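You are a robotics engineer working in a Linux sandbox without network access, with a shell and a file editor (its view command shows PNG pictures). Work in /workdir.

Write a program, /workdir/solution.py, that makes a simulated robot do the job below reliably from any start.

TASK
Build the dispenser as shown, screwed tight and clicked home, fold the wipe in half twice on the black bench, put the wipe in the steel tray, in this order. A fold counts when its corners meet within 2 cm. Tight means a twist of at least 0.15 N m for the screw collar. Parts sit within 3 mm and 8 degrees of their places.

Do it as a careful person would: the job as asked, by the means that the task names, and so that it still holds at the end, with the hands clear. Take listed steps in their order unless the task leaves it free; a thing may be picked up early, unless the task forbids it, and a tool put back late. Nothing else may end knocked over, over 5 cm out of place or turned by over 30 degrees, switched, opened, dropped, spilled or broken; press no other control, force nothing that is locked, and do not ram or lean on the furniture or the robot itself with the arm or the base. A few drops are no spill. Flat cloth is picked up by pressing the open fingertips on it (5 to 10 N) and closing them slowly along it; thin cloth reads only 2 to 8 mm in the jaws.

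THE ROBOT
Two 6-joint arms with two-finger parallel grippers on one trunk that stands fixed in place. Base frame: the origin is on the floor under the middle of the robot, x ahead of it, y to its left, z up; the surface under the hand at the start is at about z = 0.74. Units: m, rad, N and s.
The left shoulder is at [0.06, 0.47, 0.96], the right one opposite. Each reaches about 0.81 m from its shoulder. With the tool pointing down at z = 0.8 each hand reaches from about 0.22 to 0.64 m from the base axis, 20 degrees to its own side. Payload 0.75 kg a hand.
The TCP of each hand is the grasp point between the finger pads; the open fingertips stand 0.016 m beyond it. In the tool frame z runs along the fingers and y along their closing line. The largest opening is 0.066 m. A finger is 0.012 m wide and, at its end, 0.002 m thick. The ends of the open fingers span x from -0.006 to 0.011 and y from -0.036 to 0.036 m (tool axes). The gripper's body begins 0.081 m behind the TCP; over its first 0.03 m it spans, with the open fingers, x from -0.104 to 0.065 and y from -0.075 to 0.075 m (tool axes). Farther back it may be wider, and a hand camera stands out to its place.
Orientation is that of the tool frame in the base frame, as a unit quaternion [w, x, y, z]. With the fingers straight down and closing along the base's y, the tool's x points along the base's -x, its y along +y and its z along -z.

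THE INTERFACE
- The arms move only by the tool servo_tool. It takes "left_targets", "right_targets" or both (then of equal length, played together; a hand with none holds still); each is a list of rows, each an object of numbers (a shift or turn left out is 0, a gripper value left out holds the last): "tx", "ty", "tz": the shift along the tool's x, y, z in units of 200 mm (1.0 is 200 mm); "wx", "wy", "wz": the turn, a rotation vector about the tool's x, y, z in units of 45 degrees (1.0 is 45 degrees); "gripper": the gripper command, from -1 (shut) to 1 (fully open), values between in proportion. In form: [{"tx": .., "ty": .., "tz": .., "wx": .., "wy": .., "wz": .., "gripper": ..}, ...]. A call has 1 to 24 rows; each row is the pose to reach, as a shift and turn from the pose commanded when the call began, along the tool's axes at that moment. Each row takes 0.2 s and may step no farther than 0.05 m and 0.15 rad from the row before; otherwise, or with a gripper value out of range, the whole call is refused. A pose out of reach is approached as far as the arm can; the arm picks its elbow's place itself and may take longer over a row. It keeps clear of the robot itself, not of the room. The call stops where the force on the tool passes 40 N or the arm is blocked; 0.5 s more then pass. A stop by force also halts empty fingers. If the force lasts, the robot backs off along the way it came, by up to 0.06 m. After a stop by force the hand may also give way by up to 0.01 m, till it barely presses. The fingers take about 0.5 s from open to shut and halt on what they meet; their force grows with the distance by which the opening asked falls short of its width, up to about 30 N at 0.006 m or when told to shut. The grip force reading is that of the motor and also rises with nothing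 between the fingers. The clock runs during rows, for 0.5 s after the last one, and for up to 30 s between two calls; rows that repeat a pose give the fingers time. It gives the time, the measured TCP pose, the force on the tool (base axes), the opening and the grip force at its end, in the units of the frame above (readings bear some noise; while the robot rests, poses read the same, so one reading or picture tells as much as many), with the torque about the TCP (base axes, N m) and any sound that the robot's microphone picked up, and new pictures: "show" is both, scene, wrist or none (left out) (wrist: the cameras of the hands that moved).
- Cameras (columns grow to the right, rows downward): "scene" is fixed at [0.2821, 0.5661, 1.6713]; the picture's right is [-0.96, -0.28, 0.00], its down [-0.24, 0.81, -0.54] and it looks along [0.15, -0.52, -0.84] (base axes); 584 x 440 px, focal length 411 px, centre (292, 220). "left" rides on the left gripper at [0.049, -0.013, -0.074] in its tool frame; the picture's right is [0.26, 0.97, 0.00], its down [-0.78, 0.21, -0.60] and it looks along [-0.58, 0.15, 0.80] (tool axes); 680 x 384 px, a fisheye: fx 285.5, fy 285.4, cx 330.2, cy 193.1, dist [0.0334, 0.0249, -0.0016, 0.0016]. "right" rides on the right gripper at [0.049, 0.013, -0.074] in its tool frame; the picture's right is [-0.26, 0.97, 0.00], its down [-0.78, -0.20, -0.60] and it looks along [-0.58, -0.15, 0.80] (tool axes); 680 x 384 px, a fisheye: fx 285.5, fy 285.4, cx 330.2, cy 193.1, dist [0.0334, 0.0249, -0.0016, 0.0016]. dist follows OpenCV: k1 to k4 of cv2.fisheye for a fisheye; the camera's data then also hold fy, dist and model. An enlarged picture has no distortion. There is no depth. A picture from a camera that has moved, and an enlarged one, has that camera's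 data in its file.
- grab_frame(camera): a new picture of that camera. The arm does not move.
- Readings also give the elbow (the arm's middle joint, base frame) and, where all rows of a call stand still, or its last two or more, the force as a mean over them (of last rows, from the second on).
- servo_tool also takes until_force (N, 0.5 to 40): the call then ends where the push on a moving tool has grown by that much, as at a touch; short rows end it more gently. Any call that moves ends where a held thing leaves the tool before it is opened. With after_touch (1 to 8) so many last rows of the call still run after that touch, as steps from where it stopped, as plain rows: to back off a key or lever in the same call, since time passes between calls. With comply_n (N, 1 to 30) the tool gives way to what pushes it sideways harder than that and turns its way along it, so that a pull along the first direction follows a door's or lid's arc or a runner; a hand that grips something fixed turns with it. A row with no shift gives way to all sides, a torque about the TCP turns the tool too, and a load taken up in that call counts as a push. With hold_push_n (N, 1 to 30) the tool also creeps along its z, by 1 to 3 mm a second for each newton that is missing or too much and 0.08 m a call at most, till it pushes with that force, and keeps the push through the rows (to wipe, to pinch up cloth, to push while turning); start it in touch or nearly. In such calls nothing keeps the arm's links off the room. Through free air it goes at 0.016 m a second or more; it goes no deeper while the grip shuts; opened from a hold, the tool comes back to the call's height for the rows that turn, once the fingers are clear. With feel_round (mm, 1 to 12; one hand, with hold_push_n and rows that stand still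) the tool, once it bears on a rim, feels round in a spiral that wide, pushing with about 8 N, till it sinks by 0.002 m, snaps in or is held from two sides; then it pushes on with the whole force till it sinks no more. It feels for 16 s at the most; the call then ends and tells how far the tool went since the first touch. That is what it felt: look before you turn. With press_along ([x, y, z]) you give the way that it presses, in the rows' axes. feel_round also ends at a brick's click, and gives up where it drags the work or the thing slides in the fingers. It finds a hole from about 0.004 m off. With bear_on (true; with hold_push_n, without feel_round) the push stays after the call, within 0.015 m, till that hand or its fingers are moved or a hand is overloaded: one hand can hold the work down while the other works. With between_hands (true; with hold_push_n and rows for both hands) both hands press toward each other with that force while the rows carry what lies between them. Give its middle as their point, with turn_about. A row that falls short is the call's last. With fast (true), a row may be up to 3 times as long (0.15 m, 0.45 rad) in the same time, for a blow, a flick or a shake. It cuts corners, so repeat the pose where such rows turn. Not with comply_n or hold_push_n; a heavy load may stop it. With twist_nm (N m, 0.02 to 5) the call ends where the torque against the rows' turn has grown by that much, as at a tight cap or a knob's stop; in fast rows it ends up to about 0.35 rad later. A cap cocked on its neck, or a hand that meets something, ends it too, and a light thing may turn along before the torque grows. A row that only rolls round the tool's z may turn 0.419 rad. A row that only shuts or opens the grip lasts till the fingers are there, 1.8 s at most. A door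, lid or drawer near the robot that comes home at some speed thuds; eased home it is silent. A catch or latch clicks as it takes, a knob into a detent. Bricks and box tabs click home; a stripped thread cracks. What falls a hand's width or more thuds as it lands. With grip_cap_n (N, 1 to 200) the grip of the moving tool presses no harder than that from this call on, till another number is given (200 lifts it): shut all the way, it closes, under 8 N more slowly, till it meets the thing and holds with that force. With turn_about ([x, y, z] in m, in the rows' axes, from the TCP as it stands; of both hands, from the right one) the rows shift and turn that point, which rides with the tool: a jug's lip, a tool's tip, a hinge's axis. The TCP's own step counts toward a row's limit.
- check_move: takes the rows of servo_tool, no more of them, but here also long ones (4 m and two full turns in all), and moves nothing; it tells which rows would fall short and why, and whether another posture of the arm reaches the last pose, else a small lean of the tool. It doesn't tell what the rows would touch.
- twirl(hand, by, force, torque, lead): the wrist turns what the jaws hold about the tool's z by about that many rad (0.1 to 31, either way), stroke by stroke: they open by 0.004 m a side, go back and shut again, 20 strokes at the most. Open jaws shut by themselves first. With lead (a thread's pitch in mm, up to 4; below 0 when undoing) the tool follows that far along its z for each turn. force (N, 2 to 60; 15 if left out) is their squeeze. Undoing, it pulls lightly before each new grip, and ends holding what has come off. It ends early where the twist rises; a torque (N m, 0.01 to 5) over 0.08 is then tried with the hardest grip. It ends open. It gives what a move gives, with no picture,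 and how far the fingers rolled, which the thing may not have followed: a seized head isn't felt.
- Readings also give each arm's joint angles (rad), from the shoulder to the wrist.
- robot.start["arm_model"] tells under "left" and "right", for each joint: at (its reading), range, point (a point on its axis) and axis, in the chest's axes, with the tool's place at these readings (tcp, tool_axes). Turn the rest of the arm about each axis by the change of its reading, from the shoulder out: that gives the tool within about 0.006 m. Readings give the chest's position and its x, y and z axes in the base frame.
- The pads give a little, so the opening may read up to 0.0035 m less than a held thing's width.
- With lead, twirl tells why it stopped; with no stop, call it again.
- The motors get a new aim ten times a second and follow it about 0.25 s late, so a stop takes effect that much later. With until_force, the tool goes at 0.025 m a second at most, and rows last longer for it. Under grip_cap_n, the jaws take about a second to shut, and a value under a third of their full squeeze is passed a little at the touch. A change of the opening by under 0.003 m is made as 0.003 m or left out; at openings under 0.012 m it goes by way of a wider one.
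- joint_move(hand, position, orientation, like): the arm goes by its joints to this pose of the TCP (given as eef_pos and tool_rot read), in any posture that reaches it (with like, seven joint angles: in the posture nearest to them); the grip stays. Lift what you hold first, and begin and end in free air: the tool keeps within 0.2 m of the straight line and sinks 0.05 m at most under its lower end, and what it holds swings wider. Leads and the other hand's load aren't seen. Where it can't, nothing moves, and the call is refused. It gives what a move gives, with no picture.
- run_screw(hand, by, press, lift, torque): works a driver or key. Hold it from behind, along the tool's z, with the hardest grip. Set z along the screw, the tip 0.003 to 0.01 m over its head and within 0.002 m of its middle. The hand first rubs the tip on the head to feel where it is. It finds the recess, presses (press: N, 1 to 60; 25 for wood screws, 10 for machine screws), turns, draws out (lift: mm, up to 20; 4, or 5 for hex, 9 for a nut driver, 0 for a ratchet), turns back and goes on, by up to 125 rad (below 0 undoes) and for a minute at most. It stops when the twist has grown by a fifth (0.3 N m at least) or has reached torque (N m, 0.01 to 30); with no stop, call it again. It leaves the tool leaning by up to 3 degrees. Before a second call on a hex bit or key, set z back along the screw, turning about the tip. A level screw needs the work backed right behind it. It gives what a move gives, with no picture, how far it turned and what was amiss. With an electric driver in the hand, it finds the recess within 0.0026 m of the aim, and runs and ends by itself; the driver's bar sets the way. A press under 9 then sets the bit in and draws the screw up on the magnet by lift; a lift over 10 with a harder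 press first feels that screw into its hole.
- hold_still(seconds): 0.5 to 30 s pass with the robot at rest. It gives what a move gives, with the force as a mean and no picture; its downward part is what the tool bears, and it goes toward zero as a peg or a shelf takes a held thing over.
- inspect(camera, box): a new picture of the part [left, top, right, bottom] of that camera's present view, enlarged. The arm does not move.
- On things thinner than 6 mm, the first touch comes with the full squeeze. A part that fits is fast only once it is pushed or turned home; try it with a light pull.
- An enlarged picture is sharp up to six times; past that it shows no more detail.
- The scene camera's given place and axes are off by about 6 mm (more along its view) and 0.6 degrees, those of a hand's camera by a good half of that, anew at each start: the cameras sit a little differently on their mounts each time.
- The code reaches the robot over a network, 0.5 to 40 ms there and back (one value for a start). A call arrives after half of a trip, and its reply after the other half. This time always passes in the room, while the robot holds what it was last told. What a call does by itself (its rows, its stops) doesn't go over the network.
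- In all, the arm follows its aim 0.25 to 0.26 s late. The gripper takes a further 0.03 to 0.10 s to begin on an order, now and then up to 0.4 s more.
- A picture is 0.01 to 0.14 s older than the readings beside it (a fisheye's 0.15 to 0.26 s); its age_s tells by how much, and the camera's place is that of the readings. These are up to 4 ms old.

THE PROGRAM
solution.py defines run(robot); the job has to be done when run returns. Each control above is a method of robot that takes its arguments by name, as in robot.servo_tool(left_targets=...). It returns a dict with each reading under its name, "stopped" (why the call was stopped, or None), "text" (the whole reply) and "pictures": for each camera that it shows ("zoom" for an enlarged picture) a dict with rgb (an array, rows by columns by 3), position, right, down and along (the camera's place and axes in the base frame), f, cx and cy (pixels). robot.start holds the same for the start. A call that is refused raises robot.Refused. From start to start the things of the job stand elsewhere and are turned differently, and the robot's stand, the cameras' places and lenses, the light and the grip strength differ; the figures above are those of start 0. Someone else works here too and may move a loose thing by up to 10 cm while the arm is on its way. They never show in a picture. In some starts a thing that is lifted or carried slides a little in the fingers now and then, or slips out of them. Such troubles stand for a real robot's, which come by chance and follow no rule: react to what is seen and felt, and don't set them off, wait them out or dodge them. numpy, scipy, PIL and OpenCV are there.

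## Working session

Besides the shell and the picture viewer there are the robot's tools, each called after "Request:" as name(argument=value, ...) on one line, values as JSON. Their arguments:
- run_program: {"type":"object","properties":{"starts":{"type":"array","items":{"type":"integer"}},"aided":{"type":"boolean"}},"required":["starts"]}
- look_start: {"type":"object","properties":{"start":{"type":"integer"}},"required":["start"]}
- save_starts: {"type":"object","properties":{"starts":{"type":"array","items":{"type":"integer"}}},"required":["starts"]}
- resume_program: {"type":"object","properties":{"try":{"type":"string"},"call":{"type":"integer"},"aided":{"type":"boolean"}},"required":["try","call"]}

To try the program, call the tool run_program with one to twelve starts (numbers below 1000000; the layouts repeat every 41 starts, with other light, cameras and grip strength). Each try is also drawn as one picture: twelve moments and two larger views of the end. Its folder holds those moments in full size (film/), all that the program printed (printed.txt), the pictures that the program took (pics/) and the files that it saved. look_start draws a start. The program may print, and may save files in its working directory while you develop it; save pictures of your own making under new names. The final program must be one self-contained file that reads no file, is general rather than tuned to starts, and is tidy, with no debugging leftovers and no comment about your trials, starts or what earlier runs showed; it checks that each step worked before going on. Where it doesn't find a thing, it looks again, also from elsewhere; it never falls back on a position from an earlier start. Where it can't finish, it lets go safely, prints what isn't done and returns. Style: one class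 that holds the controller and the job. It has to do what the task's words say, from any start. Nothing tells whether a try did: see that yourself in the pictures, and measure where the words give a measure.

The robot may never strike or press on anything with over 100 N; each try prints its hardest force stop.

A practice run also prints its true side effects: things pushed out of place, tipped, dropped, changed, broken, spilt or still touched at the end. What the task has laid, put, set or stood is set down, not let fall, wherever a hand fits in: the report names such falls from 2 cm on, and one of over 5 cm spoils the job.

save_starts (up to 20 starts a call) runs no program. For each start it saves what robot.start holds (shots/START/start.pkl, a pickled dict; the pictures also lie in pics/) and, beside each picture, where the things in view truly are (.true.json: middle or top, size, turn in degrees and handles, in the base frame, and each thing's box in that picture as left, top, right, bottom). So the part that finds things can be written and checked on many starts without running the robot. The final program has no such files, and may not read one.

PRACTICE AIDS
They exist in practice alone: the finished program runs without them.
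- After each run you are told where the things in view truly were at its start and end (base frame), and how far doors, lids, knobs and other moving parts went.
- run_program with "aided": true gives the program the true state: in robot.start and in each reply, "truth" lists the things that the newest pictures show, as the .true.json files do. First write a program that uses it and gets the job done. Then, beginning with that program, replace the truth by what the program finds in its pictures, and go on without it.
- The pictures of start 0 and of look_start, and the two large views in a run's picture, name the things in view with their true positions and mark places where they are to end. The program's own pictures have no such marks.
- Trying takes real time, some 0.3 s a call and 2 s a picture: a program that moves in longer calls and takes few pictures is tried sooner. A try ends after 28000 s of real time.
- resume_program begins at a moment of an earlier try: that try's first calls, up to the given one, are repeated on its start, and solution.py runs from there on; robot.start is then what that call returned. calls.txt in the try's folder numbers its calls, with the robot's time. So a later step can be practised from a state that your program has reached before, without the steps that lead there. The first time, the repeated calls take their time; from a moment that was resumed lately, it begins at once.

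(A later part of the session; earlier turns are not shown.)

```bash
cd /workdir; cat src/70_wipe.py dev/cloth4.py dev/cloth_util.py dev/util.py
```

```text
    # ------------------------------------------------------------------ seeing the wipe

    def cloth(self, views, centre, reach, cell):
        """Points of the largest patch of the wipe's colour within reach of a centre, and points seen to be bare."""
        counts = np.full(2, 4 * int(reach / cell / 2))
        origin = centre[:2] - (counts - 1) * cell / 2
        votes = 0
        for view in views:
            image, weight = self.chart(view, origin, cell, counts, BENCH + 0.003)
            tint = self.tint(cv2.GaussianBlur(image, (0, 0), 0.8), FORMS['wipe'].hue)
            pale = (tint > 0.1) & (tint < 0.5) & (image[..., 1] > 0.55 * np.percentile(image[..., 1], 97))
            votes += weight * np.where(pale | ((image / view.arm.balance)[..., 1:].min(2) > 243), 1, -1)
        points = np.dstack([origin + np.moveaxis(np.indices(counts), 0, 2) * cell, np.full(counts, BENCH)])
        patches, count = ndimage.label(ndimage.binary_opening(votes > 0))
        return points[patches == np.bincount(patches.ravel(), minlength=2)[1:].argmax() + 1], points[votes < 0]

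    def find_wipe(self):
        """Look down on the wipe and renew the places of its corners."""
        arm, centre = self.right, self.wipe.mean(0)
        way = azimuth(centre - arm.shoulder)
        spot = arm.shoulder + heading(way) * np.clip(norm((centre - arm.shoulder)[:2]) - 0.12, 0.3, 0.45)
        self.park(self.left)
        views = self.tour(arm, [(*spot[:2], 0.97, way + yaw, lean, way) for yaw, lean in ((0.6, 0), (0, -0.35), (-0.6, 0))])
        points, _ = self.cloth(views, centre, 0.32, 0.002)
        self.show_cloth('wipe', views, centre, 0.32, 0.002, points)  # dev
        first = azimuth(self.outwards(self.wipe)[0])
        first += wrap(np.radians(cv2.minAreaRect(points[:, :2].astype(np.float32))[2] + 45) - first, np.pi / 2)
        self.wipe = np.array([self.apex(points, heading(first + i * np.pi / 2)) for i in range(4)])

    @staticmethod
    def apex(points, outward):
        """Where the two edges meet that bound the points at a right-angled corner."""
        sides = [heading(azimuth(outward) + way * np.pi / 4) for way in (-1, 1)]
        near = points[points @ outward > (points @ outward).max() - 0.018]
        return Z * BENCH + sum(side * np.percentile(near @ side, 99) for side in sides)

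    def find_corner(self, arm, corner, outward):
        """Where a corner of the wipe lies as seen from the hand that is over it, or None if it isn't seen."""
        view = self.look(arm)
        points, bare = self.cloth([view], corner, 0.06, 0.001)
        self.show_cloth('corner', [view], corner, 0.06, 0.001, points)  # dev
        if len(points) < 300:
            return None
        apex = self.apex(points, outward)
        return apex if np.sum(norm(bare - apex) < 0.015) > 150 else None

    # ------------------------------------------------------------------ planning for the wipe

    @staticmethod
    def outwards(corners):
        return unit(unit(corners - np.roll(corners, 1, axis=0)) + unit(corners - np.roll(corners, -1, axis=0)))

    @staticmethod
    def tiptoe(point, yaw, lean):
        """The tool pose with the fingertips at a point; lean is a level vector, as long as the fingers lean that way."""
        rotation = downward(yaw, norm(lean), azimuth(lean))
        return pose(point - rotation @ TIP + Z * 0.005 * np.sin(norm(lean)), rotation)

    @staticmethod
    def stretch(arm, points, towards):
        """A quick cost of the fingertips standing at these points, for each of the leans toward these azimuths."""
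        back = np.stack(np.broadcast_arrays(-np.cos(towards)[..., None] * np.sin(LEANS),
                                            -np.sin(towards)[..., None] * np.sin(LEANS), np.cos(LEANS)), axis=-1)
        reach = norm(points[..., None, :] + back * (arm.lengths[2] + FINGERTIP) - arm.shoulder) / arm.lengths[:2].sum()
        return 2 * LEANS ** 2 + 3 * LEANS ** 6 + 2 * (np.maximum(reach - 0.92, 0) / 0.055) ** 3 + 100 * (reach > 0.975)

    def stances(self, arm, point, ways, cloud, opening, rise=0.0):
        """How the fingertips can stand at a point, cheapest first; ways holds yaws, azimuths to lean to and costs."""
        found = []
        for yaw, toward, cost in ways:
            for lean in LEANS[(self.stretch(arm, point, toward) < 100) & (abs(yaw - azimuth(point - arm.shoulder)) < 2.9)]:
                T = self.tiptoe(point, yaw, heading(toward) * lean)
                found.append(Record(arm=arm, point=point, yaw=yaw, lean=heading(toward) * lean, pose=T, cost=cost
                                    + 2 * lean ** 2 + 3 * lean ** 6 + 2 * T[2, 1] ** 2 + self.effort(arm, T, opening, cloud, rise)))
        return sorted((stance for stance in found if stance.cost < np.inf), key=lambda stance: stance.cost)

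    def pinches(self, arm, corner, outward, cloud, blind):
        """The stances for pinching a corner with the camera outside it or, if blind, inside."""
        way = azimuth(corner - arm.shoulder)
        yaw = way + wrap(azimuth(outward if blind else -outward) - way)
        ways = [(yaw + skew, yaw + skew, 12 * skew ** 2) for skew in (-0.22, 0, 0.22)]
        return self.stances(arm, corner - outward * BITE, ways, cloud, OPENING, 0.035)

    def carriers(self, arm, point, yaw, cloud):
        """The stances for holding a corner at a point."""
        ways = [(yaw, azimuth(point - arm.shoulder) + aside, 0) for aside in (-0.7, 0, 0.7)]
        return self.stances(arm, point, ways, cloud, 0.04)

    def pair(self, lefts, rights, opening):
        """The cheapest two stances that keep clear of each other."""
        best = Record(cost=np.inf)
        for left, right in sorted(((a, b) for a in lefts for b in rights), key=lambda two: two[0].cost + two[1].cost)[:400]:
            if left.cost + right.cost + 0.25 >= best.cost:
                break
            room = self.clearance(left.arm, left.pose, opening, self.hand_points(right.pose, opening))
            if room > 0.004:
                room = min(room, self.clearance(right.arm, right.pose, opening, self.hand_points(left.pose, opening)))
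            if room > 0.004 and left.cost + right.cost + 0.01 / room < best.cost:
                best = Record(cost=left.cost + right.cost + 0.01 / room, stances=[left, right])
        return best

    def holds(self, corners, sides, cloud, watched):
        """The ways in which the hands can take one of these sides of the wipe by its corners, cheapest first."""
        outwards, found = self.outwards(corners), []
        for indices in (list(side[::way]) for side in sides for way in (1, -1)):
            lefts, rights = [[self.pinches(arm, corners[i] - outwards[i] * self.slide, outwards[i], cloud, blind) for blind in (0, 1)]
                             for arm, i in zip(self.arms, indices)]
            for blind in np.ndindex(2, 2):
                hold = self.pair(lefts[blind[0]], rights[blind[1]], OPENING)
                hold.cost += 2.5 * np.dot(blind, np.isin(indices, watched))
                hold.indices, hold.corners, hold.outwards = indices, corners[indices], outwards[indices]
                found.append(hold)
        return sorted((hold for hold in found if hold.cost < np.inf), key=lambda hold: hold.cost)

    def route(self, hold, points, turns, cloud):
        """The stances in which both hands pass these points, turned so far from how they took hold."""
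        route = Record(cost=0, stops=[])
        for here, turned_by in zip(points[::-1], turns[::-1]):
            stop = self.pair(*[self.carriers(first.arm, point, first.yaw + change, cloud)
                               for first, point, change in zip(hold.stances, here, turned_by)], 0.04)
            if stop.cost == np.inf:
                return stop
            route.cost, route.stops = max(route.cost, stop.cost), [stop.stances] + route.stops
        return route

    def plan_second_fold(self, corners, cloud):
        """How to turn one end of the halved wipe over onto the other; corners 0 and 1 are those of its open side."""
        best = Record(cost=np.inf)
        for hold in self.holds(corners, [(0, 3), (1, 2)], cloud, [0, 1]):
            if hold.cost >= best.cost:
                break
            far = [i ^ 1 for i in hold.indices]
            targets, outwards = corners[far], self.outwards(corners)[far]
            starts, ends = np.array([stance.point for stance in hold.stances]), targets - outwards * LANDING
            leader = np.argmin(far)
            ends[1 - leader] = ends[leader] + unit(ends[1 - leader] - ends[leader]) * norm(starts[0] - starts[1])
            swivel = self.swivel * wrap(azimuth(outwards.T) - azimuth(hold.outwards.T))
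            plan = self.route(hold, [starts + share * (ends - starts) + Z * height for share, height in self.arch],
                              [swivel * min(1, share / 0.9) for share, _ in self.arch], cloud)
            last = self.pinches(self.right, targets[leader], outwards[leader], cloud, False)
            plan.cost += hold.cost + (last[0].cost if last else 10)
            if plan.cost < best.cost:
                folded = corners.copy()
                folded[hold.indices] = (hold.corners + targets) / 2
                best = Record(**vars(plan), hold=hold, targets=targets, outwards=outwards, weights=np.eye(2)[leader],
                              result=np.roll(folded, -far[leader], axis=0))
        return best

    def free_places(self, hold, way, cloud):
        """Poses of the halved wipe's open side from which it can well be folded again, roughly the best first."""
        spots = np.c_[np.mgrid[0.2:0.6:0.01, -0.2:0.2:0.01].reshape(2, -1).T, np.full(1600, BENCH)]
        near, options = cKDTree(cloud[:, :2]), []
        front = self.places['nest'].pose[0, 3] - NEST_SETBACK
        for yaw in np.radians(np.arange(-180, 180, 15)):
            R, change = turn(Z * yaw), wrap(yaw - way)
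            if abs(change) > 1.9:
                continue
            rims = spots[:, None] + resample(HALVED, 0.02)[0] @ R.T
            room = np.minimum(near.query(rims[..., :2], distance_upper_bound=0.1)[0].min(1), rims[..., 0].min(1) - front - 0.005)
            free, outwards = spots[room > 0.01], self.outwards(HALVED) @ R.T
            points = free[:, None] + HALVED @ R.T - outwards * (BITE + self.slide) + Z * 0.03
            pinch = [self.stretch(arm, points, azimuth(outwards.T)).min(-1) for arm in self.arms]
            bring = [self.stretch(arm, points, azimuth((points - arm.shoulder).T).T).min(-1) for arm in self.arms]
            left, right = [start + end[:, [1, 0, 3, 2]] for start, end in zip(pinch, bring)]
            cost = (left + right[:, ::-1] + pinch[1][:, [1, 0, 0, 1]]).min(-1) + 0.03 / room[room > 0.01] + 0.5 * change ** 2
            cost += sum(end[:, int(np.cross(heading(way), outward)[2] < 0)] for end, outward in zip(bring, hold.outwards))
            options += [(cost[i], 0.03 / room[room > 0.01][i] + 0.5 * change ** 2, pose(free[i], R)) for i in np.argsort(cost)[[0, 6]] if len(cost) > 6]
        return [option[1:] for option in sorted(options, key=lambda option: option[0])]

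    def plan_first_fold(self, corners, cloud):
        """How to lift the open wipe by one side, lay half of it down and bring that side back onto the other."""
        best = Record(cost=np.inf)
        for hold in self.holds(corners, [(0, 1), (1, 2), (2, 3), (3, 0)], cloud, range(4))[:3]:
            across = hold.stances[0].point - hold.stances[1].point
            sides = np.sign(np.cross(across, hold.outwards[0])[2]) * np.array([1, -1])
            way, found = azimuth(across) - sides[0] * np.pi / 2, 0
            for cost, place in self.free_places(hold, way, cloud)[:12]:
                points = [apply(place, point + np.outer(sides, Y) * norm(across) / 2) for point in self.drape]
                plan = self.route(hold, points, np.full((len(points), 2), wrap(azimuth(place[:, 0]) - way)), cloud)
                plan.cost += cost + hold.cost
                result, far = apply(place, HALVED), (sides < 0).astype(int)
                if plan.cost < best.cost:
                    plan.cost += self.plan_second_fold(result, cloud).cost
                self.note('option', place[:2, 3], np.degrees(azimuth(place[:, 0])), plan.cost)  # dev
                if plan.cost < best.cost:
                    best = Record(**vars(plan), hold=hold, targets=result[far], outwards=self.outwards(result)[far],
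                                  weights=np.full(2, 0.5), result=result)
                found += plan.cost < np.inf
                if found == 4:
                    return best
        return best

    def plan_laying(self, corner, outward, cloud):
        """How to lift the folded wipe by its four corners and lay it along a diagonal of the tray."""
        arm, tray, best = self.right, self.places['tray'].pose, Record(cost=np.inf)
        for blind in (0, 1):
            for first in self.pinches(arm, corner - outward * self.slide, outward, cloud, blind)[:1]:
                for diagonal in azimuth(tray[:, 0]) + (np.arange(4) + 0.5) * np.pi / 2:
                    change = wrap(diagonal - azimuth(outward))
                    stops = [self.carriers(arm, tray[:3, 3] + heading(diagonal) * along + Z * height, first.yaw + change, cloud)[:1]
                             for along, height in LAYING]
                    cost = 2.5 * blind + first.cost + 0.1 * change ** 2 + sum(stop[0].cost if stop else np.inf for stop in stops)
                    if cost < best.cost:
                        best = Record(cost=cost, stops=stops, hold=Record(stances=[first], corners=[corner], outwards=[outward]))
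        return best

    # ------------------------------------------------------------------ handling the wipe

    @staticmethod
    def displaced(stances, shifts):
        return [Record(**{**vars(stance), 'point': stance.point + shift})
                for stance, shift in zip(stances, np.broadcast_to(shifts, (len(stances), 3)))]

    def touch_down(self, arm, goal):
        """Set the open fingertips on the bench and bear on them."""
        self.move(arm, shifted(goal, Z * 0.012), speed=0.01, relax=True)
        self.settle(arm, shifted(goal, Z * 0.012), TIP, 0.0015)
        self.move(arm, shifted(goal, -Z * 0.001), speed=0.005, free=False, steady=True)
        for _ in range(4):
            before = self.tool(arm)
            self.press(arm, TIP, 4)
            self.note('touch', arm.name, offset(goal, before, TIP)[:3], offset(goal, self.tool(arm), TIP)[:3], 'roll', self.tool(arm)[2, 1], arm.force)  # dev
            if offset(before, self.tool(arm), TIP)[2] > -0.0012:
                break

    def gather(self, arms, outwards):
        """Shut the jaws slowly along the bench, giving way inward as the corners rise between them."""
        for _ in range(4):
            widths = np.r_[np.arange(0, max(arm.width for arm in arms), 0.005)[::-1], 0, 0]
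            moves = []
            for arm, outward in zip(arms, outwards):
                openings = np.minimum(widths, arm.width)
                path = [self.joints(arm, shifted(self.tool(arm), outward * self.slide * (opening - arm.width) / OPENING))
                        for opening in openings]
                moves.append((arm, path + self.loading(arm, TIP, 5), openings))
            if not self.drive(moves, free=False, steady=True, grip_cap_n=200)['stopped']:
                break

    def carry(self, stops, speed=0.016):
        """Move the hands together through the stops, each a list of stances."""
        paths = [[] for _ in stops[0]]
        for before, after in zip(stops, stops[1:]):
            steps = max(max(norm(b.point - a.point) / speed, abs(b.yaw - a.yaw) / 0.08, norm(b.lean - a.lean) / 0.07)
                        for a, b in zip(before, after))
            for path, a, b in zip(paths, before, after):
                path += [self.joints(a.arm, self.tiptoe(a.point + s * (b.point - a.point), a.yaw + s * (b.yaw - a.yaw),
                                                        a.lean + s * (b.lean - a.lean))) for s in self.eased(steps)]
        return self.drive([(stance.arm, np.array(path), None) for stance, path in zip(stops[0], paths)], free=False)

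    def take_corners(self, hold):
        """Pinch the corners and lift them a little; gives the stances there."""
        arms = [stance.arm for stance in hold.stances]
        for stance, corner, outward in zip(hold.stances, hold.corners, hold.outwards):
            goal = shifted(stance.pose, outward * self.slide)
            self.travel(stance.arm, shifted(goal, Z * 0.035), OPENING)
            seen = self.find_corner(stance.arm, corner, outward)
            self.note('stance', stance.arm.name, stance.point, 'yaw', np.degrees(stance.yaw), 'lean', stance.lean[:2].round(2).tolist(), 'seen', seen is not None and (seen - corner)[:2])  # dev
            self.touch_down(stance.arm, shifted(goal, 0 if seen is None or norm(seen - corner) > 0.04 else seen - corner))
        self.probe('wipe', 'set')  # dev
        self.gather(arms, hold.outwards)
        self.probe('wipe', 'shut')  # dev
        down = self.displaced(hold.stances, [apply(self.tool(stance.arm), TIP) - stance.point for stance in hold.stances])
        up = self.displaced(down, Z * 0.035 - np.array(hold.outwards) * 0.003 - np.mean(hold.outwards, axis=0) * 0.01)
        self.carry([down, up], 0.012)
        for arm in arms:
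            self.anchor(arm)
        self.probe('wipe', 'held', arms)  # dev
        return up

    def release(self, stances):
        self.call('servo_tool', **{stance.arm.name + '_targets': [{'gripper': self.grip_value(0.05)}] * 2 for stance in stances})
        self.carry([stances, self.displaced(stances, [Z * 0.03 - stance.pose[:3, 2] * 0.02 for stance in stances])])
        self.probe('wipe', 'laid', [stance.arm for stance in stances])  # dev

    def fold(self, plan):
        up = self.take_corners(plan.hold)
        excess = norm(plan.stops[0][0].point - plan.stops[0][1].point) - norm(up[0].point - up[1].point)
        *stops, last = [self.displaced([a, b], np.outer([1, -1], unit(b.point - a.point)) * excess * (1 - plan.weights[:, None]))
                        for a, b in plan.stops]
        self.note('excess', excess)  # dev
        for k, two in enumerate(zip([up] + stops, stops)):  # dev
            self.carry(two, 0.02)  # dev
            self.probe('wipe', f'stop{k}')  # dev
        along = unit(plan.outwards.sum(0))
        misses = np.zeros((2, 3))
        for miss, stance, target, outward in zip(misses, last, plan.targets, plan.outwards):
            seen = self.find_corner(stance.arm, target, outward)
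            self.note('target', target, seen is not None and (seen - target)[:2])  # dev
            if seen is not None and norm(seen - target) < 0.045:
                miss += seen - target
        ahead = np.outer(misses @ along, along)
        last = self.displaced(last, ahead + plan.weights @ (misses - ahead))
        self.carry([stops[-1], last], 0.01)
        self.probe('wipe', 'down', self.arms)  # dev
        self.release(last)
        self.wipe = plan.result

    def show_cloth(self, *words): pass  # dev
    slide, swivel = 0.012, 1  # dev
    arch = [(0.26, 0.095), (0.53, 0.115), (0.75, 0.092), (0.9, 0.056), (0.98, 0.022)]  # dev
    drape = np.array([[-0.05, 0, 0.285], [0.005, 0, 0.222], [0.145, 0, 0.195], [0.15, 0, 0.135], [0.042, 0, 0.055], [0.02, 0, 0.02]])  # dev
def run(robot):
    j=Cloth(robot)
    try:main(j,robot)
    except Exception:j.note(traceback.format_exc());print(traceback.format_exc()[-200:])
def main(j,robot):
    L,R=j.arms;j.begin();mm=j.mm
    k=[0,3,5,9,18,7,8,10,12,4,15,2].index(j.layout)
    j.swivel=[1,0,0.5][k%3];high=k//3%2;slide=[0.012,0][k//6];j.note('VARIANT',j.swivel,high,slide)
    if high:
        j.arch=j.arch[:3]+[(0.89,0.062),(0.955,0.036)];j.drape=np.vstack([j.drape[:4],[[0.045,0,0.06],[0.028,0,0.034]]])
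    j.find_wipe();j.note('CORNERS',mm(j.wipe));j.park(R);cloud=j.obstacles();j.slide=slide
    plan=j.plan_first_fold(j.wipe,cloud);j.note('PLAN',plan.cost,mm(plan.result));j.fold(plan);j.slide=0.012
    j.find_wipe();j.note('CORNERS',mm(j.wipe));j.park(R);j.shot('FOLD',j.wipe.mean(0),0.18);j.save('fold1')
    plan=j.plan_second_fold(j.wipe,cloud);j.note('PLAN',plan.cost,mm(plan.result));j.fold(plan)
    j.find_wipe();j.note('CORNERS',mm(j.wipe));j.park(R);j.shot('FOLD',j.wipe.mean(0),0.12);j.save('fold2')
    o=j.outwards(j.wipe)[0];plan=j.plan_laying(j.wipe[0],o,cloud);up=j.take_corners(plan.hold);T=j.places['tray'].pose[:3,3]
    j.carry([up,j.displaced(up,Z*0.19-o*0.06),plan.stops[0]],0.02);j.call('hold_still',seconds=1.0);j.shot('top',T+Z*0.1,0.17)
    j.carry(plan.stops);j.release(plan.stops[-1]);j.park(R);j.shot('END',T,0.13)
class Cloth(Dev):
    def shot(self,tag,c=None,size=0.2):
        c=self.wc if c is None else c
        w=self.snap(tag,np.array(c),size).get('wipe')
        if w:self.wc=np.array(w['centre']);self.own=np.array(w['own_corners']);self.note('WIPE',tag,(self.own*1000-[0,0,740]).round().astype(int).tolist(),w['top_z'],w['lies_open'],{k:v for k,v in w.items() if k not in('name','centre','corners','top_z','own_corners','lies_open','box')},'#%d'%(self.n-1))
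        return self.own
    def hand(self,arm,tag):
        self.calls+=1;u=self.project(self.imagine(arm,self.tool(arm)),apply(self.tool(arm),TIP))
        r=self.robot.inspect(camera=arm.name,box=[float(x) for x in(u[0]-150,max(0,u[1]-125),u[0]+150,min(384,u[1]+100))])
        cv2.imwrite('t%02d_%s.jpg'%(self.n,tag),r['pictures']['zoom']['rgb'][...,::-1]);self.n+=1
        for w in r.get('truth',[]):
            if w['name']=='wipe':self.wc=np.array(w['centre']);self.own=np.array(w['own_corners']);self.note('WIPE',tag,(self.own*1000-[0,0,740]).round().astype(int).tolist(),w['top_z'],w['lies_open'],'#%d'%(self.n-1))
    def mm(self,p):return ((np.array(p)-self.gauge)*1000-[0,0,740]).round().astype(int).tolist()
    def begin(self):
        w=[t for t in self.robot.start['truth'] if t['name']=='wipe'][0];self.wc=np.array(w['centre']);own=self.own=np.array(w['own_corners'])
        K={(306,127):0,(323,108):2,(327,135):3,(285,129):4,(360,174):5,(261,143):7,(211,160):8,(303,209):9,(304,168):10,(203,154):12,(300,93):15,(298,157):18,(286,120):1,(406,-32):6,(312,58):11,(361,21):13,(363,37):14,(328,132):16,(310,63):17,(366,99):19}
        self.layout=K[min(K,key=lambda k:norm(own[0,:2]*1000-k))]
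        self.survey();self.wipe=np.array([self.places[f'corner {i}'].pose[:3,3] for i in range(4)]);self.wipe[:,2]=BENCH
        self.gauge=(self.wipe.mean(0)-own.mean(0))*[1,1,0];self.note('GAUGE',self.gauge);self.save('survey')
    def probe(self,name,tag,arms=()):
        if name!='wipe':return Dev.probe(self,name,tag)
        self.note('TIPS',tag,self.mm([apply(self.tool(a),TIP) for a in self.arms]),'WIDTH',*[round(a.width*1000,1) and '%.1f'%(a.width*1000) for a in self.arms])
        if tag in('set','shut'):return
        for a in arms:self.hand(a,tag)
        if not arms or tag=='down':self.shot(tag,self.wc,0.17)
    def show_cloth(self,tag,views,centre,reach,cell,points):
        counts=np.full(2,4*int(reach/cell/2));origin=centre[:2]-(counts-1)*cell/2
        m=np.zeros(counts,np.uint8);m[tuple(np.round((points[:,:2]-origin)/cell).astype(int).T)]=1
        ims=[]
        for v in views:
            im,w=self.chart(v,origin,cell,counts,BENCH+0.003);im=(im*np.where(w>0,1,0.4)[...,None]).clip(0,255).astype(np.uint8)[...,::-1].copy()
            cv2.drawContours(im,cv2.findContours(m,cv2.RETR_LIST,cv2.CHAIN_APPROX_NONE)[0],-1,(0,0,255),1);ims.append(im[::-1,::-1])
        cv2.imwrite('t%02d_%s.jpg'%(self.n,tag),np.hstack(ims))
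        pickle.dump(dict(views=[{**vars(v),'arm':v.arm.name,'smooth':None,'rgb':cv2.imencode('.jpg',(v.rgb/v.arm.balance).round().clip(0,255).astype(np.uint8),[1,96])[1]} for v in views],centre=centre,reach=reach,cell=cell),open('t%02d.pkl'%self.n,'wb'));self.n+=1
import pickle,time,traceback
np.set_printoptions(precision=4,suppress=True,linewidth=200)
NAMES=dict(bottle='dispenser bottle',pump='dispenser pump',sleeve='travel lock sleeve',collar='screw collar',dish='pump dish',cover='dust cover',wipe='wipe',tray='steel tray',stand='pump stand')
KNOWN=('clock','left_','right_','chest','stops so far','left joints allow','right joints allow')
class Dev(DispenserJob):
    n=0;calls=0;clock=0;snaps=True
    def __init__(self,robot):
        DispenserJob.__init__(self,robot);self.scene0={k:v for k,v in robot.start['pictures']['scene'].items() if k!='rgb'}
    def call(self,control,**a):
        r=DispenserJob.call(self,control,**a);self.clock=r['clock'];self.calls+=1
        x=[l for l in r['text'].split('\n') if l and not l.startswith(KNOWN)]
        if x:self.note('  !!',control,' | '.join(x))
        return r
    def look(self,*a,**k):
        self.calls+=1;return DispenserJob.look(self,*a,**k)
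    def note(self,*w):
        def f(x):
            if isinstance(x,np.ndarray) and x.dtype.kind=='f':return str(np.round(x*1000,1) if abs(x).max()<0.3 else np.round(x,3))
            if isinstance(x,float):return '%.4f'%x
            if isinstance(x,(tuple,list)):return '('+' '.join(map(f,x))+')'
            return str(x)
        open('log.txt','a').write('%d %.0fs '%(self.calls,self.clock)+' '.join(map(f,w))+'\n')
    def trace(self,tag,view,form,fit,guess,others=()):
        self.note(tag,'sup %.2f n %d'%(fit.support,fit.count),offset(guess,fit.pose,form.middle),'at',apply(fit.pose,form.middle),'#%d'%self.n)
        im=view.rgb[...,::-1].clip(0,255).astype(np.uint8).copy();e=self.edges(view,form,fit.pose,others)
        for p in self.project(view,apply(fit.pose,e.points)):cv2.circle(im,tuple(np.round(p*16).astype(int).tolist()),22,(255,0,255),-1,cv2.LINE_AA,4)
        cv2.imwrite('t%02d_%s.jpg'%(self.n,tag.replace(' ','_')),im)
        pickle.dump(dict(view={**vars(view),'arm':view.arm.name,'smooth':None,'rgb':cv2.imencode('.jpg',view.rgb.clip(0,255).astype(np.uint8),[1,96])[1]},errors=view.arm.errors.copy(),guess=guess,fit=vars(fit),others=[([k for k in FORMS if FORMS[k] is f][0],T) for f,T in others]),open('t%02d.pkl'%self.n,'wb'));self.n+=1
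    def snap(self,tag,c,size):
        sc=self.scene0;C=self.given_pose(sc);self.calls+=1
        d=apply(inverse(C),c);u=np.clip(sc['cx']+sc['f']*d[0]/d[2],20,564);v=np.clip(sc['cy']+sc['f']*d[1]/d[2],20,420);h=size/d[2]*sc['f']
        r=self.robot.inspect(camera='scene',box=[float(x) for x in(max(0,u-h*1.33),max(0,v-h),min(584,u+h*1.33),min(440,v+h))])
        cv2.imwrite('t%02d_%s.jpg'%(self.n,tag),r['pictures']['zoom']['rgb'][...,::-1]);self.n+=1
        return {k:t for t in r.get('truth',[]) for k in NAMES if NAMES[k]==t['name']}
    def probe(self,name,tag):
        if tag=='slipped':
            T=self.snap(name+'_'+tag,self.tool(self.left)[:3,3],0.15);self.note('TRUTH slipped',self.tool(self.left)[:3,3],T.get(name));return
        if name in('bottle','pump') and tag!='done':return
        T=self.snap(name+'_'+tag,self.places['nest'].pose[:3,3]+Z*0.085,0.075)
        if 'bottle' in T:
            b=np.array(T['bottle']['centre']);self.note('TRUTH',name,tag,'bottle',b,T['bottle']['tilt'],T['bottle']['yaw'],*[(k,np.array(T[k]['centre'])-b,T[k]['tilt'],T[k]['yaw']) for k in STEPS if k in T and k in('pump',name) and k!='bottle' and norm((T[k]['centre']-b)[:2])<0.03],'#%d'%(self.n-1))
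    def save(self,tag):
        keep={k:v for k,v in vars(self).items() if k!='robot'}
        class P(pickle.Pickler):
            def persistent_id(s,o):
                if isinstance(o,Record):
                    for k in FORMS:
                        if FORMS[k] is o:return k
        P(open('state_%s.pkl'%tag,'wb')).dump(keep);self.note('SAVED',tag)
    @classmethod
    def load(cls,robot,data):
        import io
        class U(pickle.Unpickler):
            def persistent_load(s,k):return FORMS[k]
        j=cls.__new__(cls);vars(j).update(U(io.BytesIO(data)).load());j.robot=robot;return j
```

```bash
cd /workdir; cat src/50_plan.py src/40_survey.py; cat tools/build.py tools/m.py tools/cl.py tools/off.py tmp/c1.py tmp/c2.py
```

```text
    # ------------------------------------------------------------------ keeping clear

    def obstacles(self, *spared):
        """Points on all that stands on the bench, but for the named things."""
        return np.vstack([ROBOT_STAND] + [apply(T, form.skin) for form, T in self.others(*spared) if form.bodies])

    @staticmethod
    def hand_points(T, opening):
        return apply(T, np.vstack([PALM_SKIN] + [(FINGER_SKIN + Y * opening / 2) * [1, side, 1] for side in (1, -1)]))

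    def clearance(self, arm, T, opening, cloud, held=None):
        """Least room between the points and the arm at this pose, with what it holds; the palm keeps 8 mm more."""
        local = apply(inverse(T), cloud)
        local = local[norm(local + Z * 0.07) < 0.21]
        beside = local[norm(local + Z * 0.03) < 0.11]
        beside[:, 1] = np.abs(beside[:, 1]) - opening / 2
        tests = [(planes, local, 0.008) for planes in PALM_FACES] + [(planes, beside, 0) for planes in FINGER_FACES]
        rooms = [(points @ planes[:, :3].T + planes[:, 3]).max(1).min() - more for planes, points, more in tests if len(points)]
        if held and len(local):
            inside, corners = apply(inverse(held.pose), local), held.form.corners
            rooms.append(np.maximum(corners.min(0) - inside, inside - corners.max(0)).max(1).min())
            rooms.append(apply(T @ held.pose, corners)[:, 2].min() - BENCH)
        q = self.joints(arm, T)
        forearm = -heading(q[0]) * np.sin(q[1] + q[2]) - Z * np.cos(q[1] + q[2])
        high = cloud[cloud[:, 2] > BENCH + 0.06] - apply(T, -Z * arm.lengths[2])
        rooms.append(norm(high - np.outer(np.clip(high @ forearm, 0, arm.lengths[1]), forearm)).min() - 0.045)
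        return min(0.04, apply(T, np.vstack(PALM))[:, 2].min() - BENCH - 0.006, *rooms)

    def travel(self, arm, goal, opening=None):
        """Go to a pose in free air, over what stands in the way."""
        self.anchor(arm)
        other = self.left if arm is self.right else self.right
        start, cloud = self.tool(arm), np.vstack([self.obstacles(), self.hand_points(self.tool(other), other.width)])
        width = arm.width if opening is None else max(arm.width, opening)
        wanted = min(0.02, *[self.clearance(arm, T, width, cloud, arm.held) - 0.003 for T in (start, goal)])
        top = max(start[2, 3], goal[2, 3])
        detours = [[]] + [[shifted(T, Z * (top + rise - T[2, 3]) - X * back * (T[0, 3] > 0.45)) for T in (start, goal)]
                          for rise, back in ((0, 0), (0.04, 0), (0.08, 0), (0.04, 0.06), (0.12, 0), (0.12, 0.08))]
        best = (-np.inf, None)
        for detour in detours:
            stops = [start] + [T for T in detour if min(norm((T - end)[:3, 3]) for end in (start, goal)) > 0.004] + [goal]
            path = np.vstack([self.line(arm, b, a) for a, b in zip(stops, stops[1:])])
            poses = [self.tool(arm, q) for q in path]
            room = min(self.clearance(arm, T, width, cloud, arm.held) - 0.05 * max(0, self.strain(arm, T) - 1.2) for T in poses)
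            if room > best[0]:
                best = (room, path)
            if room >= wanted:
                break
        return self.drive([(arm, best[1], opening)], relax=True)

    def effort(self, arm, T, opening, cloud, rise):
        """Cost of coming down to a pose from so far above it; infinite if the arm can't or would hit something."""
        above = shifted(T, Z * rise)
        strain = max(self.strain(arm, T), self.strain(arm, above))
        if strain >= 1:
            return np.inf
        room = min(self.clearance(arm, shifted(T, Z * up), opening, cloud) for up in {0, min(0.012, rise), rise})
        return np.inf if room < 0.0005 else 2 * strain ** 2 + 0.005 / room

    # ------------------------------------------------------------------ choosing grasps

    @staticmethod
    def grasp(height, roll, pitch):
        """The tool's pose in a part's frame: across its diameter at a height, pitched away from its axis."""
        R = turn(Z * roll) @ turn(Y * pitch) @ downward(0)
        return pose(Z * height - R @ PAD, R)

    @staticmethod
    def off_bench(T, opening):
        """The pose, raised if the fingertips would come too near the bench."""
        tips = apply(T, block((-1, 9), (-500 * opening - 2, 500 * opening + 2), (16,)))
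        return shifted(T, Z * max(0, BENCH + 0.003 - tips[:, 2].min()))

    def plan_transfer(self, arm, name, grip, source, targets, rise, upright):
        """The best way to take a part from its pose to one of the target poses, or None.

        upright tells how much it matters that the tool stays near the part's axis.
        """
        height, span = grip
        opening, cloud = min(OPENING, span + 0.015), self.obstacles(name)
        level = azimuth(source[2, :3]) if abs(source[2, 2]) < 0.98 else azimuth(source[:3, :3].T @ (source[:3, 3] - arm.shoulder))
        options = []
        for pitch in np.radians(np.arange(-150, 151, 10)):
            end_on = 0.8 * np.exp(-((pitch - 0.5) / 0.22) ** 2)     # seen along its axis, a part's tilt doesn't show
            for roll in level + np.arange(24) * np.pi / 12:
                T = self.off_bench(source @ self.grasp(height, roll, pitch), opening)
                if T[2, 2] < -0.6 and self.strain(arm, T) < 1:
                    twist = abs(self.joints(arm, T)[5] - arm.q[5])
                    cost = upright * pitch ** 2 + end_on + np.arccos(-T[2, 2]) ** 2 + 3 * T[2, 1] ** 2 + 0.04 * twist
                    options.append((cost, roll, pitch, T))
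        best, ends = Record(cost=np.inf), {}
        for cost, roll, pitch, T in sorted(options, key=lambda option: option[0]):
            if cost < best.cost:
                cost += self.effort(arm, T, opening, cloud, 0.05)
            if cost >= best.cost:
                continue
            key = (roll if name == 'bottle' else 0.0, pitch)
            if key not in ends:
                poses = [target @ self.grasp(height, *key) for target in targets]
                ends[key] = [(self.effort(arm, end, opening, cloud, rise), end) for end in poses if end[2, 2] < -0.3]
            for effort, end in ends[key]:
                total = cost + effort + 0.04 * np.abs(self.joints(arm, end) - self.joints(arm, T))[3:].sum()
                if total < best.cost:
                    best = Record(cost=total, start=T, end=end, pitch=pitch, point=Z * height, span=span, opening=opening)
        return best if best.cost < np.inf else None

    # ------------------------------------------------------------------ finding things

    def chart(self, view, origin, cell, counts, height):
        """The picture laid onto a level grid (rows along x), and how well each cell is seen; counts divide by 4."""
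        coarse = np.moveaxis(np.mgrid[:counts[0] // 4, :counts[1] // 4], 0, 2) * 4 + 1.5
        points = np.dstack([origin + coarse * cell, np.full(coarse.shape[:2], height)])
        seen = self.in_sight(view, points.reshape(-1, 3)).reshape(points.shape[:2])
        weight = seen * np.clip(3 * unit(view.pose[:3, 3] - points)[..., 2] - 1.2, 0, 1)
        table = cv2.resize(np.dstack([self.project(view, points), seen, weight]).astype(np.float32), None, fx=4, fy=4)
        image = cv2.remap(view.rgb, table[..., :2].copy(), None, cv2.INTER_LINEAR, borderMode=cv2.BORDER_REPLICATE)
        return image, table[..., 3] * (table[..., 2] > 0.7)

    def slopes(self, views, form, origin, cell, counts, height):
        """Mean over the views of the direction in which the shape's colour, or the brightness, falls off."""
        total, weights = 0, 0.4 * (len(views) > 1) + 1e-3
        width = form.blur / cell
        for view in views:
            image, weight = self.chart(view, origin, cell, counts, height)
            field = self.tint(image, form.hue) if form.hue else 0.6 * np.log(image.mean(2) + 20)
            seen = (weight > 0).astype(np.float32)
            field = cv2.GaussianBlur(field * seen, (0, 0), width) / (cv2.GaussianBlur(seen, (0, 0), width) + 1e-6)
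            slope = -np.dstack(np.gradient(field)) * width * 2.5
            total += slope * (weight / (norm(slope) + 0.15))[..., None]
            weights += weight[..., None]
        return (total / weights).astype(np.float32)

    def candidates(self, form, views, centre, reach, yaws=None, count=1):
        """The likeliest resting poses of a shape within reach (along x and y) of a centre, each with its score."""
        cell = max(0.0015, form.blur / 1.3)
        counts = 4 * np.ceil((np.broadcast_to(reach, 2) + 1.3 * form.size) / (2 * cell)).astype(int)
        origin = np.asarray(centre)[:2] - (counts - 1) * cell / 2
        if yaws is None:
            yaws = np.arange(0, 2 * np.pi / form.sides, 3 * cell / form.size) if form.sides else [0.0]
        fields = {height: self.slopes(views, form, origin, cell, counts, BENCH + height)
                  for height in {loop[0, 2] for loop, _ in form.marks}}
        half = int(max(norm(loop[:, :2]).max() for loop, _ in form.marks) / cell) + 2
        samples = [(*resample(loop, cell / 2), sign) for loop, sign in form.marks]
        scores = []
        for yaw in yaws:
            kernels = {height: np.zeros((2 * half + 1, 2 * half + 1, 2), np.float32) for height in fields}
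            for (loop, _), (points, tangents, sign) in zip(form.marks, samples):
                R = turn(Z * yaw)[:2]
                cells = np.round(points @ R.T / cell).astype(int) + half
                np.add.at(kernels[loop[0, 2]], tuple(cells.T), sign * np.cross(tangents, Z) @ R.T)
            scores.append(sum(cv2.filter2D(fields[height][..., i], -1, kernel[..., i], borderType=cv2.BORDER_CONSTANT)
                              for height, kernel in kernels.items() for i in (0, 1)))
        best = np.max(scores, axis=0) / sum(len(points) for points, _, _ in samples)
        peaks = np.argwhere(best == ndimage.maximum_filter(best, half))
        peaks = peaks[np.all(np.abs(peaks - (counts - 1) / 2) * cell <= reach, axis=1)]
        found = []
        for i, k in sorted(peaks, key=lambda peak: -best[tuple(peak)])[:count]:
            yaw = yaws[np.argmax([score[i, k] for score in scores])]
            found.append(Record(score=best[i, k], pose=pose([*origin + [i * cell, k * cell], BENCH], turn(Z * yaw)) @ form.rest))
        return found

    # ------------------------------------------------------------------ calibration

    def set_place(self, name, T, form=None, spread=(1, 1, 0.0003, 0.002, 0.002, 1)):
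        """Take a thing to stand at a new place, known so well beforehand."""
        self.places[name] = Record(form=form or FORMS[name], pose=T, guess=T, spread=np.array(spread, float))
        return self.places[name]

    def others(self, *names):
        """Shapes and poses of the things that may hide the named ones."""
        return [(place.form, place.pose) for name, place in self.places.items() if name not in names + ('wipe',)]

    def note_sighting(self, view, place, T, firmness, pull=np.zeros(6)):
        """Keep the pose at which a view shows a thing, and how firmly it shows that, in the camera's frame."""
        axes = np.kron(np.eye(2), view.pose[:3, :3])
        loosen = np.linalg.inv(np.eye(6) + firmness * np.square([0.0004] * 3 + [0.01] * 3))
        self.sightings.append(Record(arm=view.arm, q=view.q, place=place, pose=inverse(view.pose) @ T,
                                     firmness=axes.T @ loosen @ firmness @ axes, pull=axes.T @ loosen @ pull))

    def note_bearing(self, view, place, T):
        ray = unit(apply(T, place.form.middle) - view.pose[:3, 3])
        self.note_sighting(view, place, T, np.pad(np.eye(3) - np.outer(ray, ray), (0, 3)) / place.form.blur ** 2)

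    def calibrate(self, leniencies=(4, 3)):
        """Adjust the arms' errors and the things' places till all sightings agree as well as they can."""
        places = list({id(sighting.place): sighting.place for sighting in self.sightings}.values())
        n = len(ARM_ERRORS)
        slots = {id(arm): np.arange(n) + n * i for i, arm in enumerate(self.arms)}
        slots.update({id(place): np.arange(6) + 2 * n + 6 * i for i, place in enumerate(places)})
        for leniency in leniencies:
            prior = 1 / np.concatenate([ARM_ERRORS] * 2 + [place.spread for place in places]) ** 2
            matrix = np.diag(prior)
            vector = -prior * np.concatenate([arm.errors for arm in self.arms]
                                             + [offset(place.guess, place.pose, place.form.middle) for place in places])
            cameras = {}
            for sighting in self.sightings:
                arm, place = sighting.arm, sighting.place
                if id(sighting.q) not in cameras:
                    camera = self.camera(arm, sighting.q)
                    nudged = [self.camera(arm, sighting.q, arm.errors + nudge) for nudge in 1e-4 * np.eye(n)]
                    cameras[id(sighting.q)] = camera, 1e4 * np.array([offset(camera, T) for T in nudged])
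                camera, sway = cameras[id(sighting.q)]
                lever = apply(place.pose, place.form.middle) - camera[:3, 3]
                moved = np.c_[sway[:, :3] + np.cross(sway[:, 3:], lever), sway[:, 3:]]
                effect = np.kron(np.eye(2), camera[:3, :3].T) @ np.c_[-moved.T, np.eye(6)]
                miss = offset(sighting.pose, inverse(camera) @ place.pose, place.form.middle)
                sighting.misfit = np.sqrt(abs(miss @ sighting.firmness @ miss))
                weight = 1 / (1 + (sighting.misfit / leniency) ** 2)
                index = np.r_[slots[id(arm)], slots[id(place)]]
                matrix[np.ix_(index, index)] += weight * effect.T @ sighting.firmness @ effect
                vector[index] += weight * effect.T @ (sighting.pull - sighting.firmness @ miss)
            step = np.linalg.solve(matrix, vector)
            for arm in self.arms:
                arm.errors += step[slots[id(arm)]]
            for place in places:
                shift, rotation = step[slots[id(place)]].reshape(2, 3)
                place.pose = shifted(turned(place.pose, rotation, apply(place.pose, place.form.middle)), shift)

    def recalibrate(self, views, leniencies):
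        self.calibrate(leniencies)
        for view in views:
            view.pose = self.camera(view.arm, view.q)

    def rough_calibration(self, views):
        """Calibrate on what stands out in single pictures: the coloured parts and the wipe's corners."""
        for name in ('bottle', 'collar', 'sleeve', 'cover'):
            hits = [(view, hit) for view in views if view.arm is self.left
                    for hit in self.candidates(FORMS[name], [view], *PARTS_AREA) if hit.score > 0.5]
            groups = [[(view, hit) for view, hit in hits if norm((hit.pose - one.pose)[:3, 3]) < 0.06] for _, one in hits]
            group = max(groups, key=lambda members: sum(hit.score for _, hit in members), default=[])
            if len(group) > 1:
                place = self.set_place(name, pose(group[0][1].pose[:3, 3]))
                for view, hit in group:
                    self.note_bearing(view, place, pose(hit.pose[:3, 3]))
        wipe = self.candidates(FORMS['wipe'], [view for view in views if view.arm is self.right], *WIPE_AREA)[0]
        for i in range(4):
            guess = wipe.pose @ turned(pose((-0.152, -0.152, 0)), Z * i * np.pi / 2, np.zeros(3))
            place = self.set_place(f'corner {i}', guess, FORMS['corner'])
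            for view in views:
                for hit in self.candidates(place.form, [view], guess[:3, 3], 0.05, azimuth(guess[:, 0]) + np.arange(-2, 3) * 0.12):
                    if hit.score > 0.45:
                        self.note_bearing(view, place, hit.pose)
        self.recalibrate(views, (30, 10, 4, 2, 2))

    def locate(self, name, views, area):
        """Find a thing at rest in the area; tells whether the views bear it out."""
        form = FORMS[name]
        spread = (0.01, 0.01, 0.002, 0.03, 0.03, 0.1) if name == 'pump' else (0.01, 0.01, 0.0003, 0.002, 0.002, 0.1)
        others = self.others(name)
        best = Record(merit=0.75, pose=None)
        for hit in self.candidates(form, views, *area, count=4):
            middle = apply(hit.pose, form.middle)
            if 2 * hit.score + 0.9 > best.merit and not any(depth_in(other, T, middle) > -0.004 for other, T in others):
                fit = self.fit(views, form, hit.pose, spread, others=others)
                merit = 2 * hit.score + fit.support * fit.count / (fit.count + 60)
                if merit > best.merit:
                    best = Record(merit=merit, guess=hit.pose, pose=fit.pose)
        if best.pose is not None:
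            self.set_place(name, best.guess, spread=(1, 1, *spread[2:5], 1)).pose = best.pose
        self.note('locate', name, best.merit, best.pose is not None and best.pose[:3, 3])  # dev
        return best.pose is not None

    def fine_calibration(self, views):
        """Calibrate on the edges of all that has been located."""
        self.sightings = []
        for view in views:
            for name, place in self.places.items():
                if name not in ('leaflet', 'tray') and self.in_sight(view, apply(place.pose, [place.form.middle]))[0]:
                    fit = self.fit([view], place.form, place.pose, [0.003] * 3 + [0.01] * 3, others=self.others(name))
                    if fit.support > 0.55 and fit.count > 30:
                        self.note_sighting(view, place, fit.pose, 0.1 * fit.firmness, 0.1 * fit.pull)
        self.recalibrate(views, (8, 4, 3))

    def tour(self, arm, stations):
        """Pictures from a number of stations over the bench."""
        views = []
        for *position, yaw, lean, toward in stations:
            self.travel(arm, pose(position, downward(yaw, lean, toward)), OPENING)
            views.append(self.look(arm))
        return views

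    def survey(self):
        """Calibrate both arms and find everything on the bench."""
        left, right = self.arms
        self.park(right)
        near = self.tour(left, STATIONS['left'])
        self.park(left)
        far = self.tour(right, STATIONS['right'])
        self.park(right)
        self.interpret(near, far)

    def interpret(self, near, far):
        self.rough_calibration(near + far)
        self.locate('leaflet', near + far, LEAFLET_AREA)
        for group in (('bottle', 'collar', 'sleeve', 'cover'), ('stand', 'nest', 'dish', 'pump')):
            for name in group:
                self.places.pop(name, None)
                self.locate(name, near, PARTS_AREA)
            self.fine_calibration(near + far)
        self.locate('tray', far, TRAY_AREA)
        self.ground = faces(np.array([place.pose[:2, 3] for name, place in self.places.items() if name in (*STEPS, 'nest', 'stand')]))

    def park(self, arm):
        self.travel(arm, pose((0.35, arm.shoulder[1], 0.98), downward(0)), OPENING)
import sys,glob
s=''.join(open(f).read() for f in sorted(glob.glob('/workdir/src/*.py')))
open('/workdir/tools/core.py','w').write(s)
for d in sys.argv[1:]: s+='\n\n'+open(f'/workdir/dev/{d}.py').read()
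open('/workdir/solution.py','w').write(s)
compile(s,'solution.py','exec')
import sys,re
from PIL import Image, ImageDraw
cols,w,h=map(int,sys.argv[1:4]);files=sys.argv[4:]
M=Image.new('RGB',(w*cols,h*((len(files)+cols-1)//cols)));d=ImageDraw.Draw(M)
for k,f in enumerate(files):
    i=Image.open(f).convert('RGB');s=min(w/i.width,h/i.height);i=i.resize((int(i.width*s),int(i.height*s)),Image.LANCZOS)
    M.paste(i,((k%cols)*w,(k//cols)*h));d.text(((k%cols)*w+3,(k//cols)*h+3),re.sub(r'.*start|\.jpg|\.png','',f),fill=(255,255,0))
M.save('/workdir/tmp/m.jpg',quality=90)
import re,sys,glob,numpy as np
def nums(l): return np.array([[int(x) for x in m.split()] for m in re.findall(r'\((-?\d+ -?\d+ -?\d+)\)',l)],float)
def f(a):return str(np.round(a).astype(int).tolist()).replace(', ',',').replace('],[','|').replace('[','').replace(']','')
def logs(run):
    for d in sorted(glob.glob(f'/workdir/runs/{run}_start*'),key=lambda d:int(d.split('start')[1])):
        yield d.split('start')[1],open(d+'/log.txt').read().split('\n')
def get(L,key):return [l for l in L if key in l]
import sys,pickle,json,time; sys.path.insert(0,'/workdir/tools')
import core
from core import *
np.set_printoptions(precision=4,suppress=True,linewidth=200)
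def job(path):
    st=pickle.load(open(path,'rb'));return DispenserJob(Record(start=st))
def draw(j,view,items,scale=1,im=None,others=()):
    if im is None: im=cv2.resize(view.rgb[...,::-1].clip(0,255).astype(np.uint8),None,fx=scale,fy=scale,interpolation=cv2.INTER_AREA if scale<1 else cv2.INTER_CUBIC).copy()
    for form,T in items:
        e=j.edges(view,form,T,others)
        if not len(e.points):continue
        px,n=j.edge_pixels(view,e,T)
        for p,o in zip(px,e.outline): cv2.circle(im,tuple(np.round(((p+.5)*scale-.5)*16).astype(int).tolist()),14,(0,255,255) if o else (255,0,255),-1,cv2.LINE_AA,4)
    return im
def grid(ims,cols,out):
    ims=list(ims);h=max(i.shape[0] for i in ims);w=max(i.shape[1] for i in ims)
    ims=[np.pad(i,((0,h-i.shape[0]),(0,w-i.shape[1]),(0,0))) for i in ims]
    while len(ims)%cols:ims.append(ims[0]*0)
    cv2.imwrite(out,np.vstack([np.hstack(ims[i:i+cols]) for i in range(0,len(ims),cols)]))
STARTS=[1,2,5,6,8,10,11,12,13,14,16,19]
NAMES=dict(bottle='dispenser bottle',pump='dispenser pump',sleeve='travel lock sleeve',collar='screw collar',dish='pump dish',cover='dust cover',wipe='wipe',tray='steel tray',stand='pump stand',leaflet='dispenser leaflet')
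def survey(s,run='010'):
    d=f'/workdir/runs/{run}_start{s}/';j=job(d+'start.pkl');log=pickle.load(open(d+'log.pkl','rb'));T={}
    for l in [j.robot.start]+log:T.update({t['name']:t for t in l['truth']})
    return j,[j.make_view(getattr(j,l['arm']),l['pic']) for l in log],dict({k:T.get(v) for k,v in NAMES.items()},nest=None)
def tview(path):
    """path of a tNN_*.jpg -> job, view, record"""
    import os,glob,io
    d=os.path.dirname(path);j=state(sorted(glob.glob(d+'/state_*.pkl'))[0]);t=pickle.load(open(d+'/'+os.path.basename(path).split('_')[0]+'.pkl','rb'))
    v=Record(**t['view']);del v.smooth;v.arm=getattr(j,v.arm);v.arm.errors=t['errors'];v.rgb=cv2.imdecode(v.rgb,1).astype(np.float32);t['others']=[(FORMS[k],T) for k,T in t['others']];return j,v,t
def state(path):
    class U(pickle.Unpickler):
        def persistent_load(s,k):return FORMS[k]
    j=DispenserJob.__new__(DispenserJob);vars(j).update(U(open(path,'rb')).load());j.note=j.trace=j.probe=lambda *a:None;return j
import sys,glob,re;sys.path.insert(0,'tools')
from off import *
def world(d,built=True):
    j=state(d+'/state_survey.pkl');j.wipe=np.array([j.places[f'corner {i}'].pose[:3,3] for i in range(4)]);j.wipe[:,2]=BENCH
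    if built:
        for name in STEPS:j.set_place(name,j.seats(name)[0])
    return j
def show(h):return '%.1f way%4.0f '%(h.cost,np.degrees(h.way))+' '.join('%s(%.2f,%.2f) y%4.0f l%.1f'%(s.arm.name[0],*s.point[:2],np.degrees(wrap(s.yaw)),s.lean) for s in h.stances)
if __name__=='__main__':
  for d in ['runs/013_start1','runs/013_start13','runs/013_start47','runs/013_start53','runs/013_start5','runs/013_start8']:
    j=world(d);t=time.time();cloud=j.obstacles();print(d)
    for h in j.holds(j.wipe,cloud):print('   ',show(h))
    n=j.places['nest'].pose[:3,3];x=n[0]-0.207+0.05;y=min(0,n[1]-0.27)
    c=np.array([[x,y-.15,.74],[x+.15,y-.15,.74],[x+.15,y+.15,.74],[x,y+.15,.74]])
    for h in j.holds(c,cloud):print('  2',show(h))
    print(time.time()-t)
import sys;sys.path.insert(0,'tmp')
from c1 import *
def st(s):return '%s(%.2f,%.2f) y%.0f l%.1f'%(s.arm.name[0],*s.point[:2],np.degrees(s.yaw),norm(s.lean))
def showp(p):return '%.1f '%p.cost+' '.join(map(st,p.hold.stances))+' -> '+' '.join(map(st,p.stops[-1]))+' maxlean %.1f'%max(norm(s.lean) for x in p.stops for s in x) if p.cost<np.inf else 'none'
if __name__=='__main__':
 for d in sys.argv[1:]:
    j=world('runs/'+d);t=time.time();cloud=j.obstacles();print(d)
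    p=j.plan_first_fold(j.wipe,cloud);print('   ',showp(p),'%.0fs'%(time.time()-t))
    if p.cost==np.inf:continue
    p=j.plan_second_fold(p.result,cloud);print('   ',showp(p),'%.0fs'%(time.time()-t))
    p=j.plan_laying(p.result[0],j.outwards(p.result)[0],cloud);print('   ',showp(p),'%.0fs'%(time.time()-t))
```

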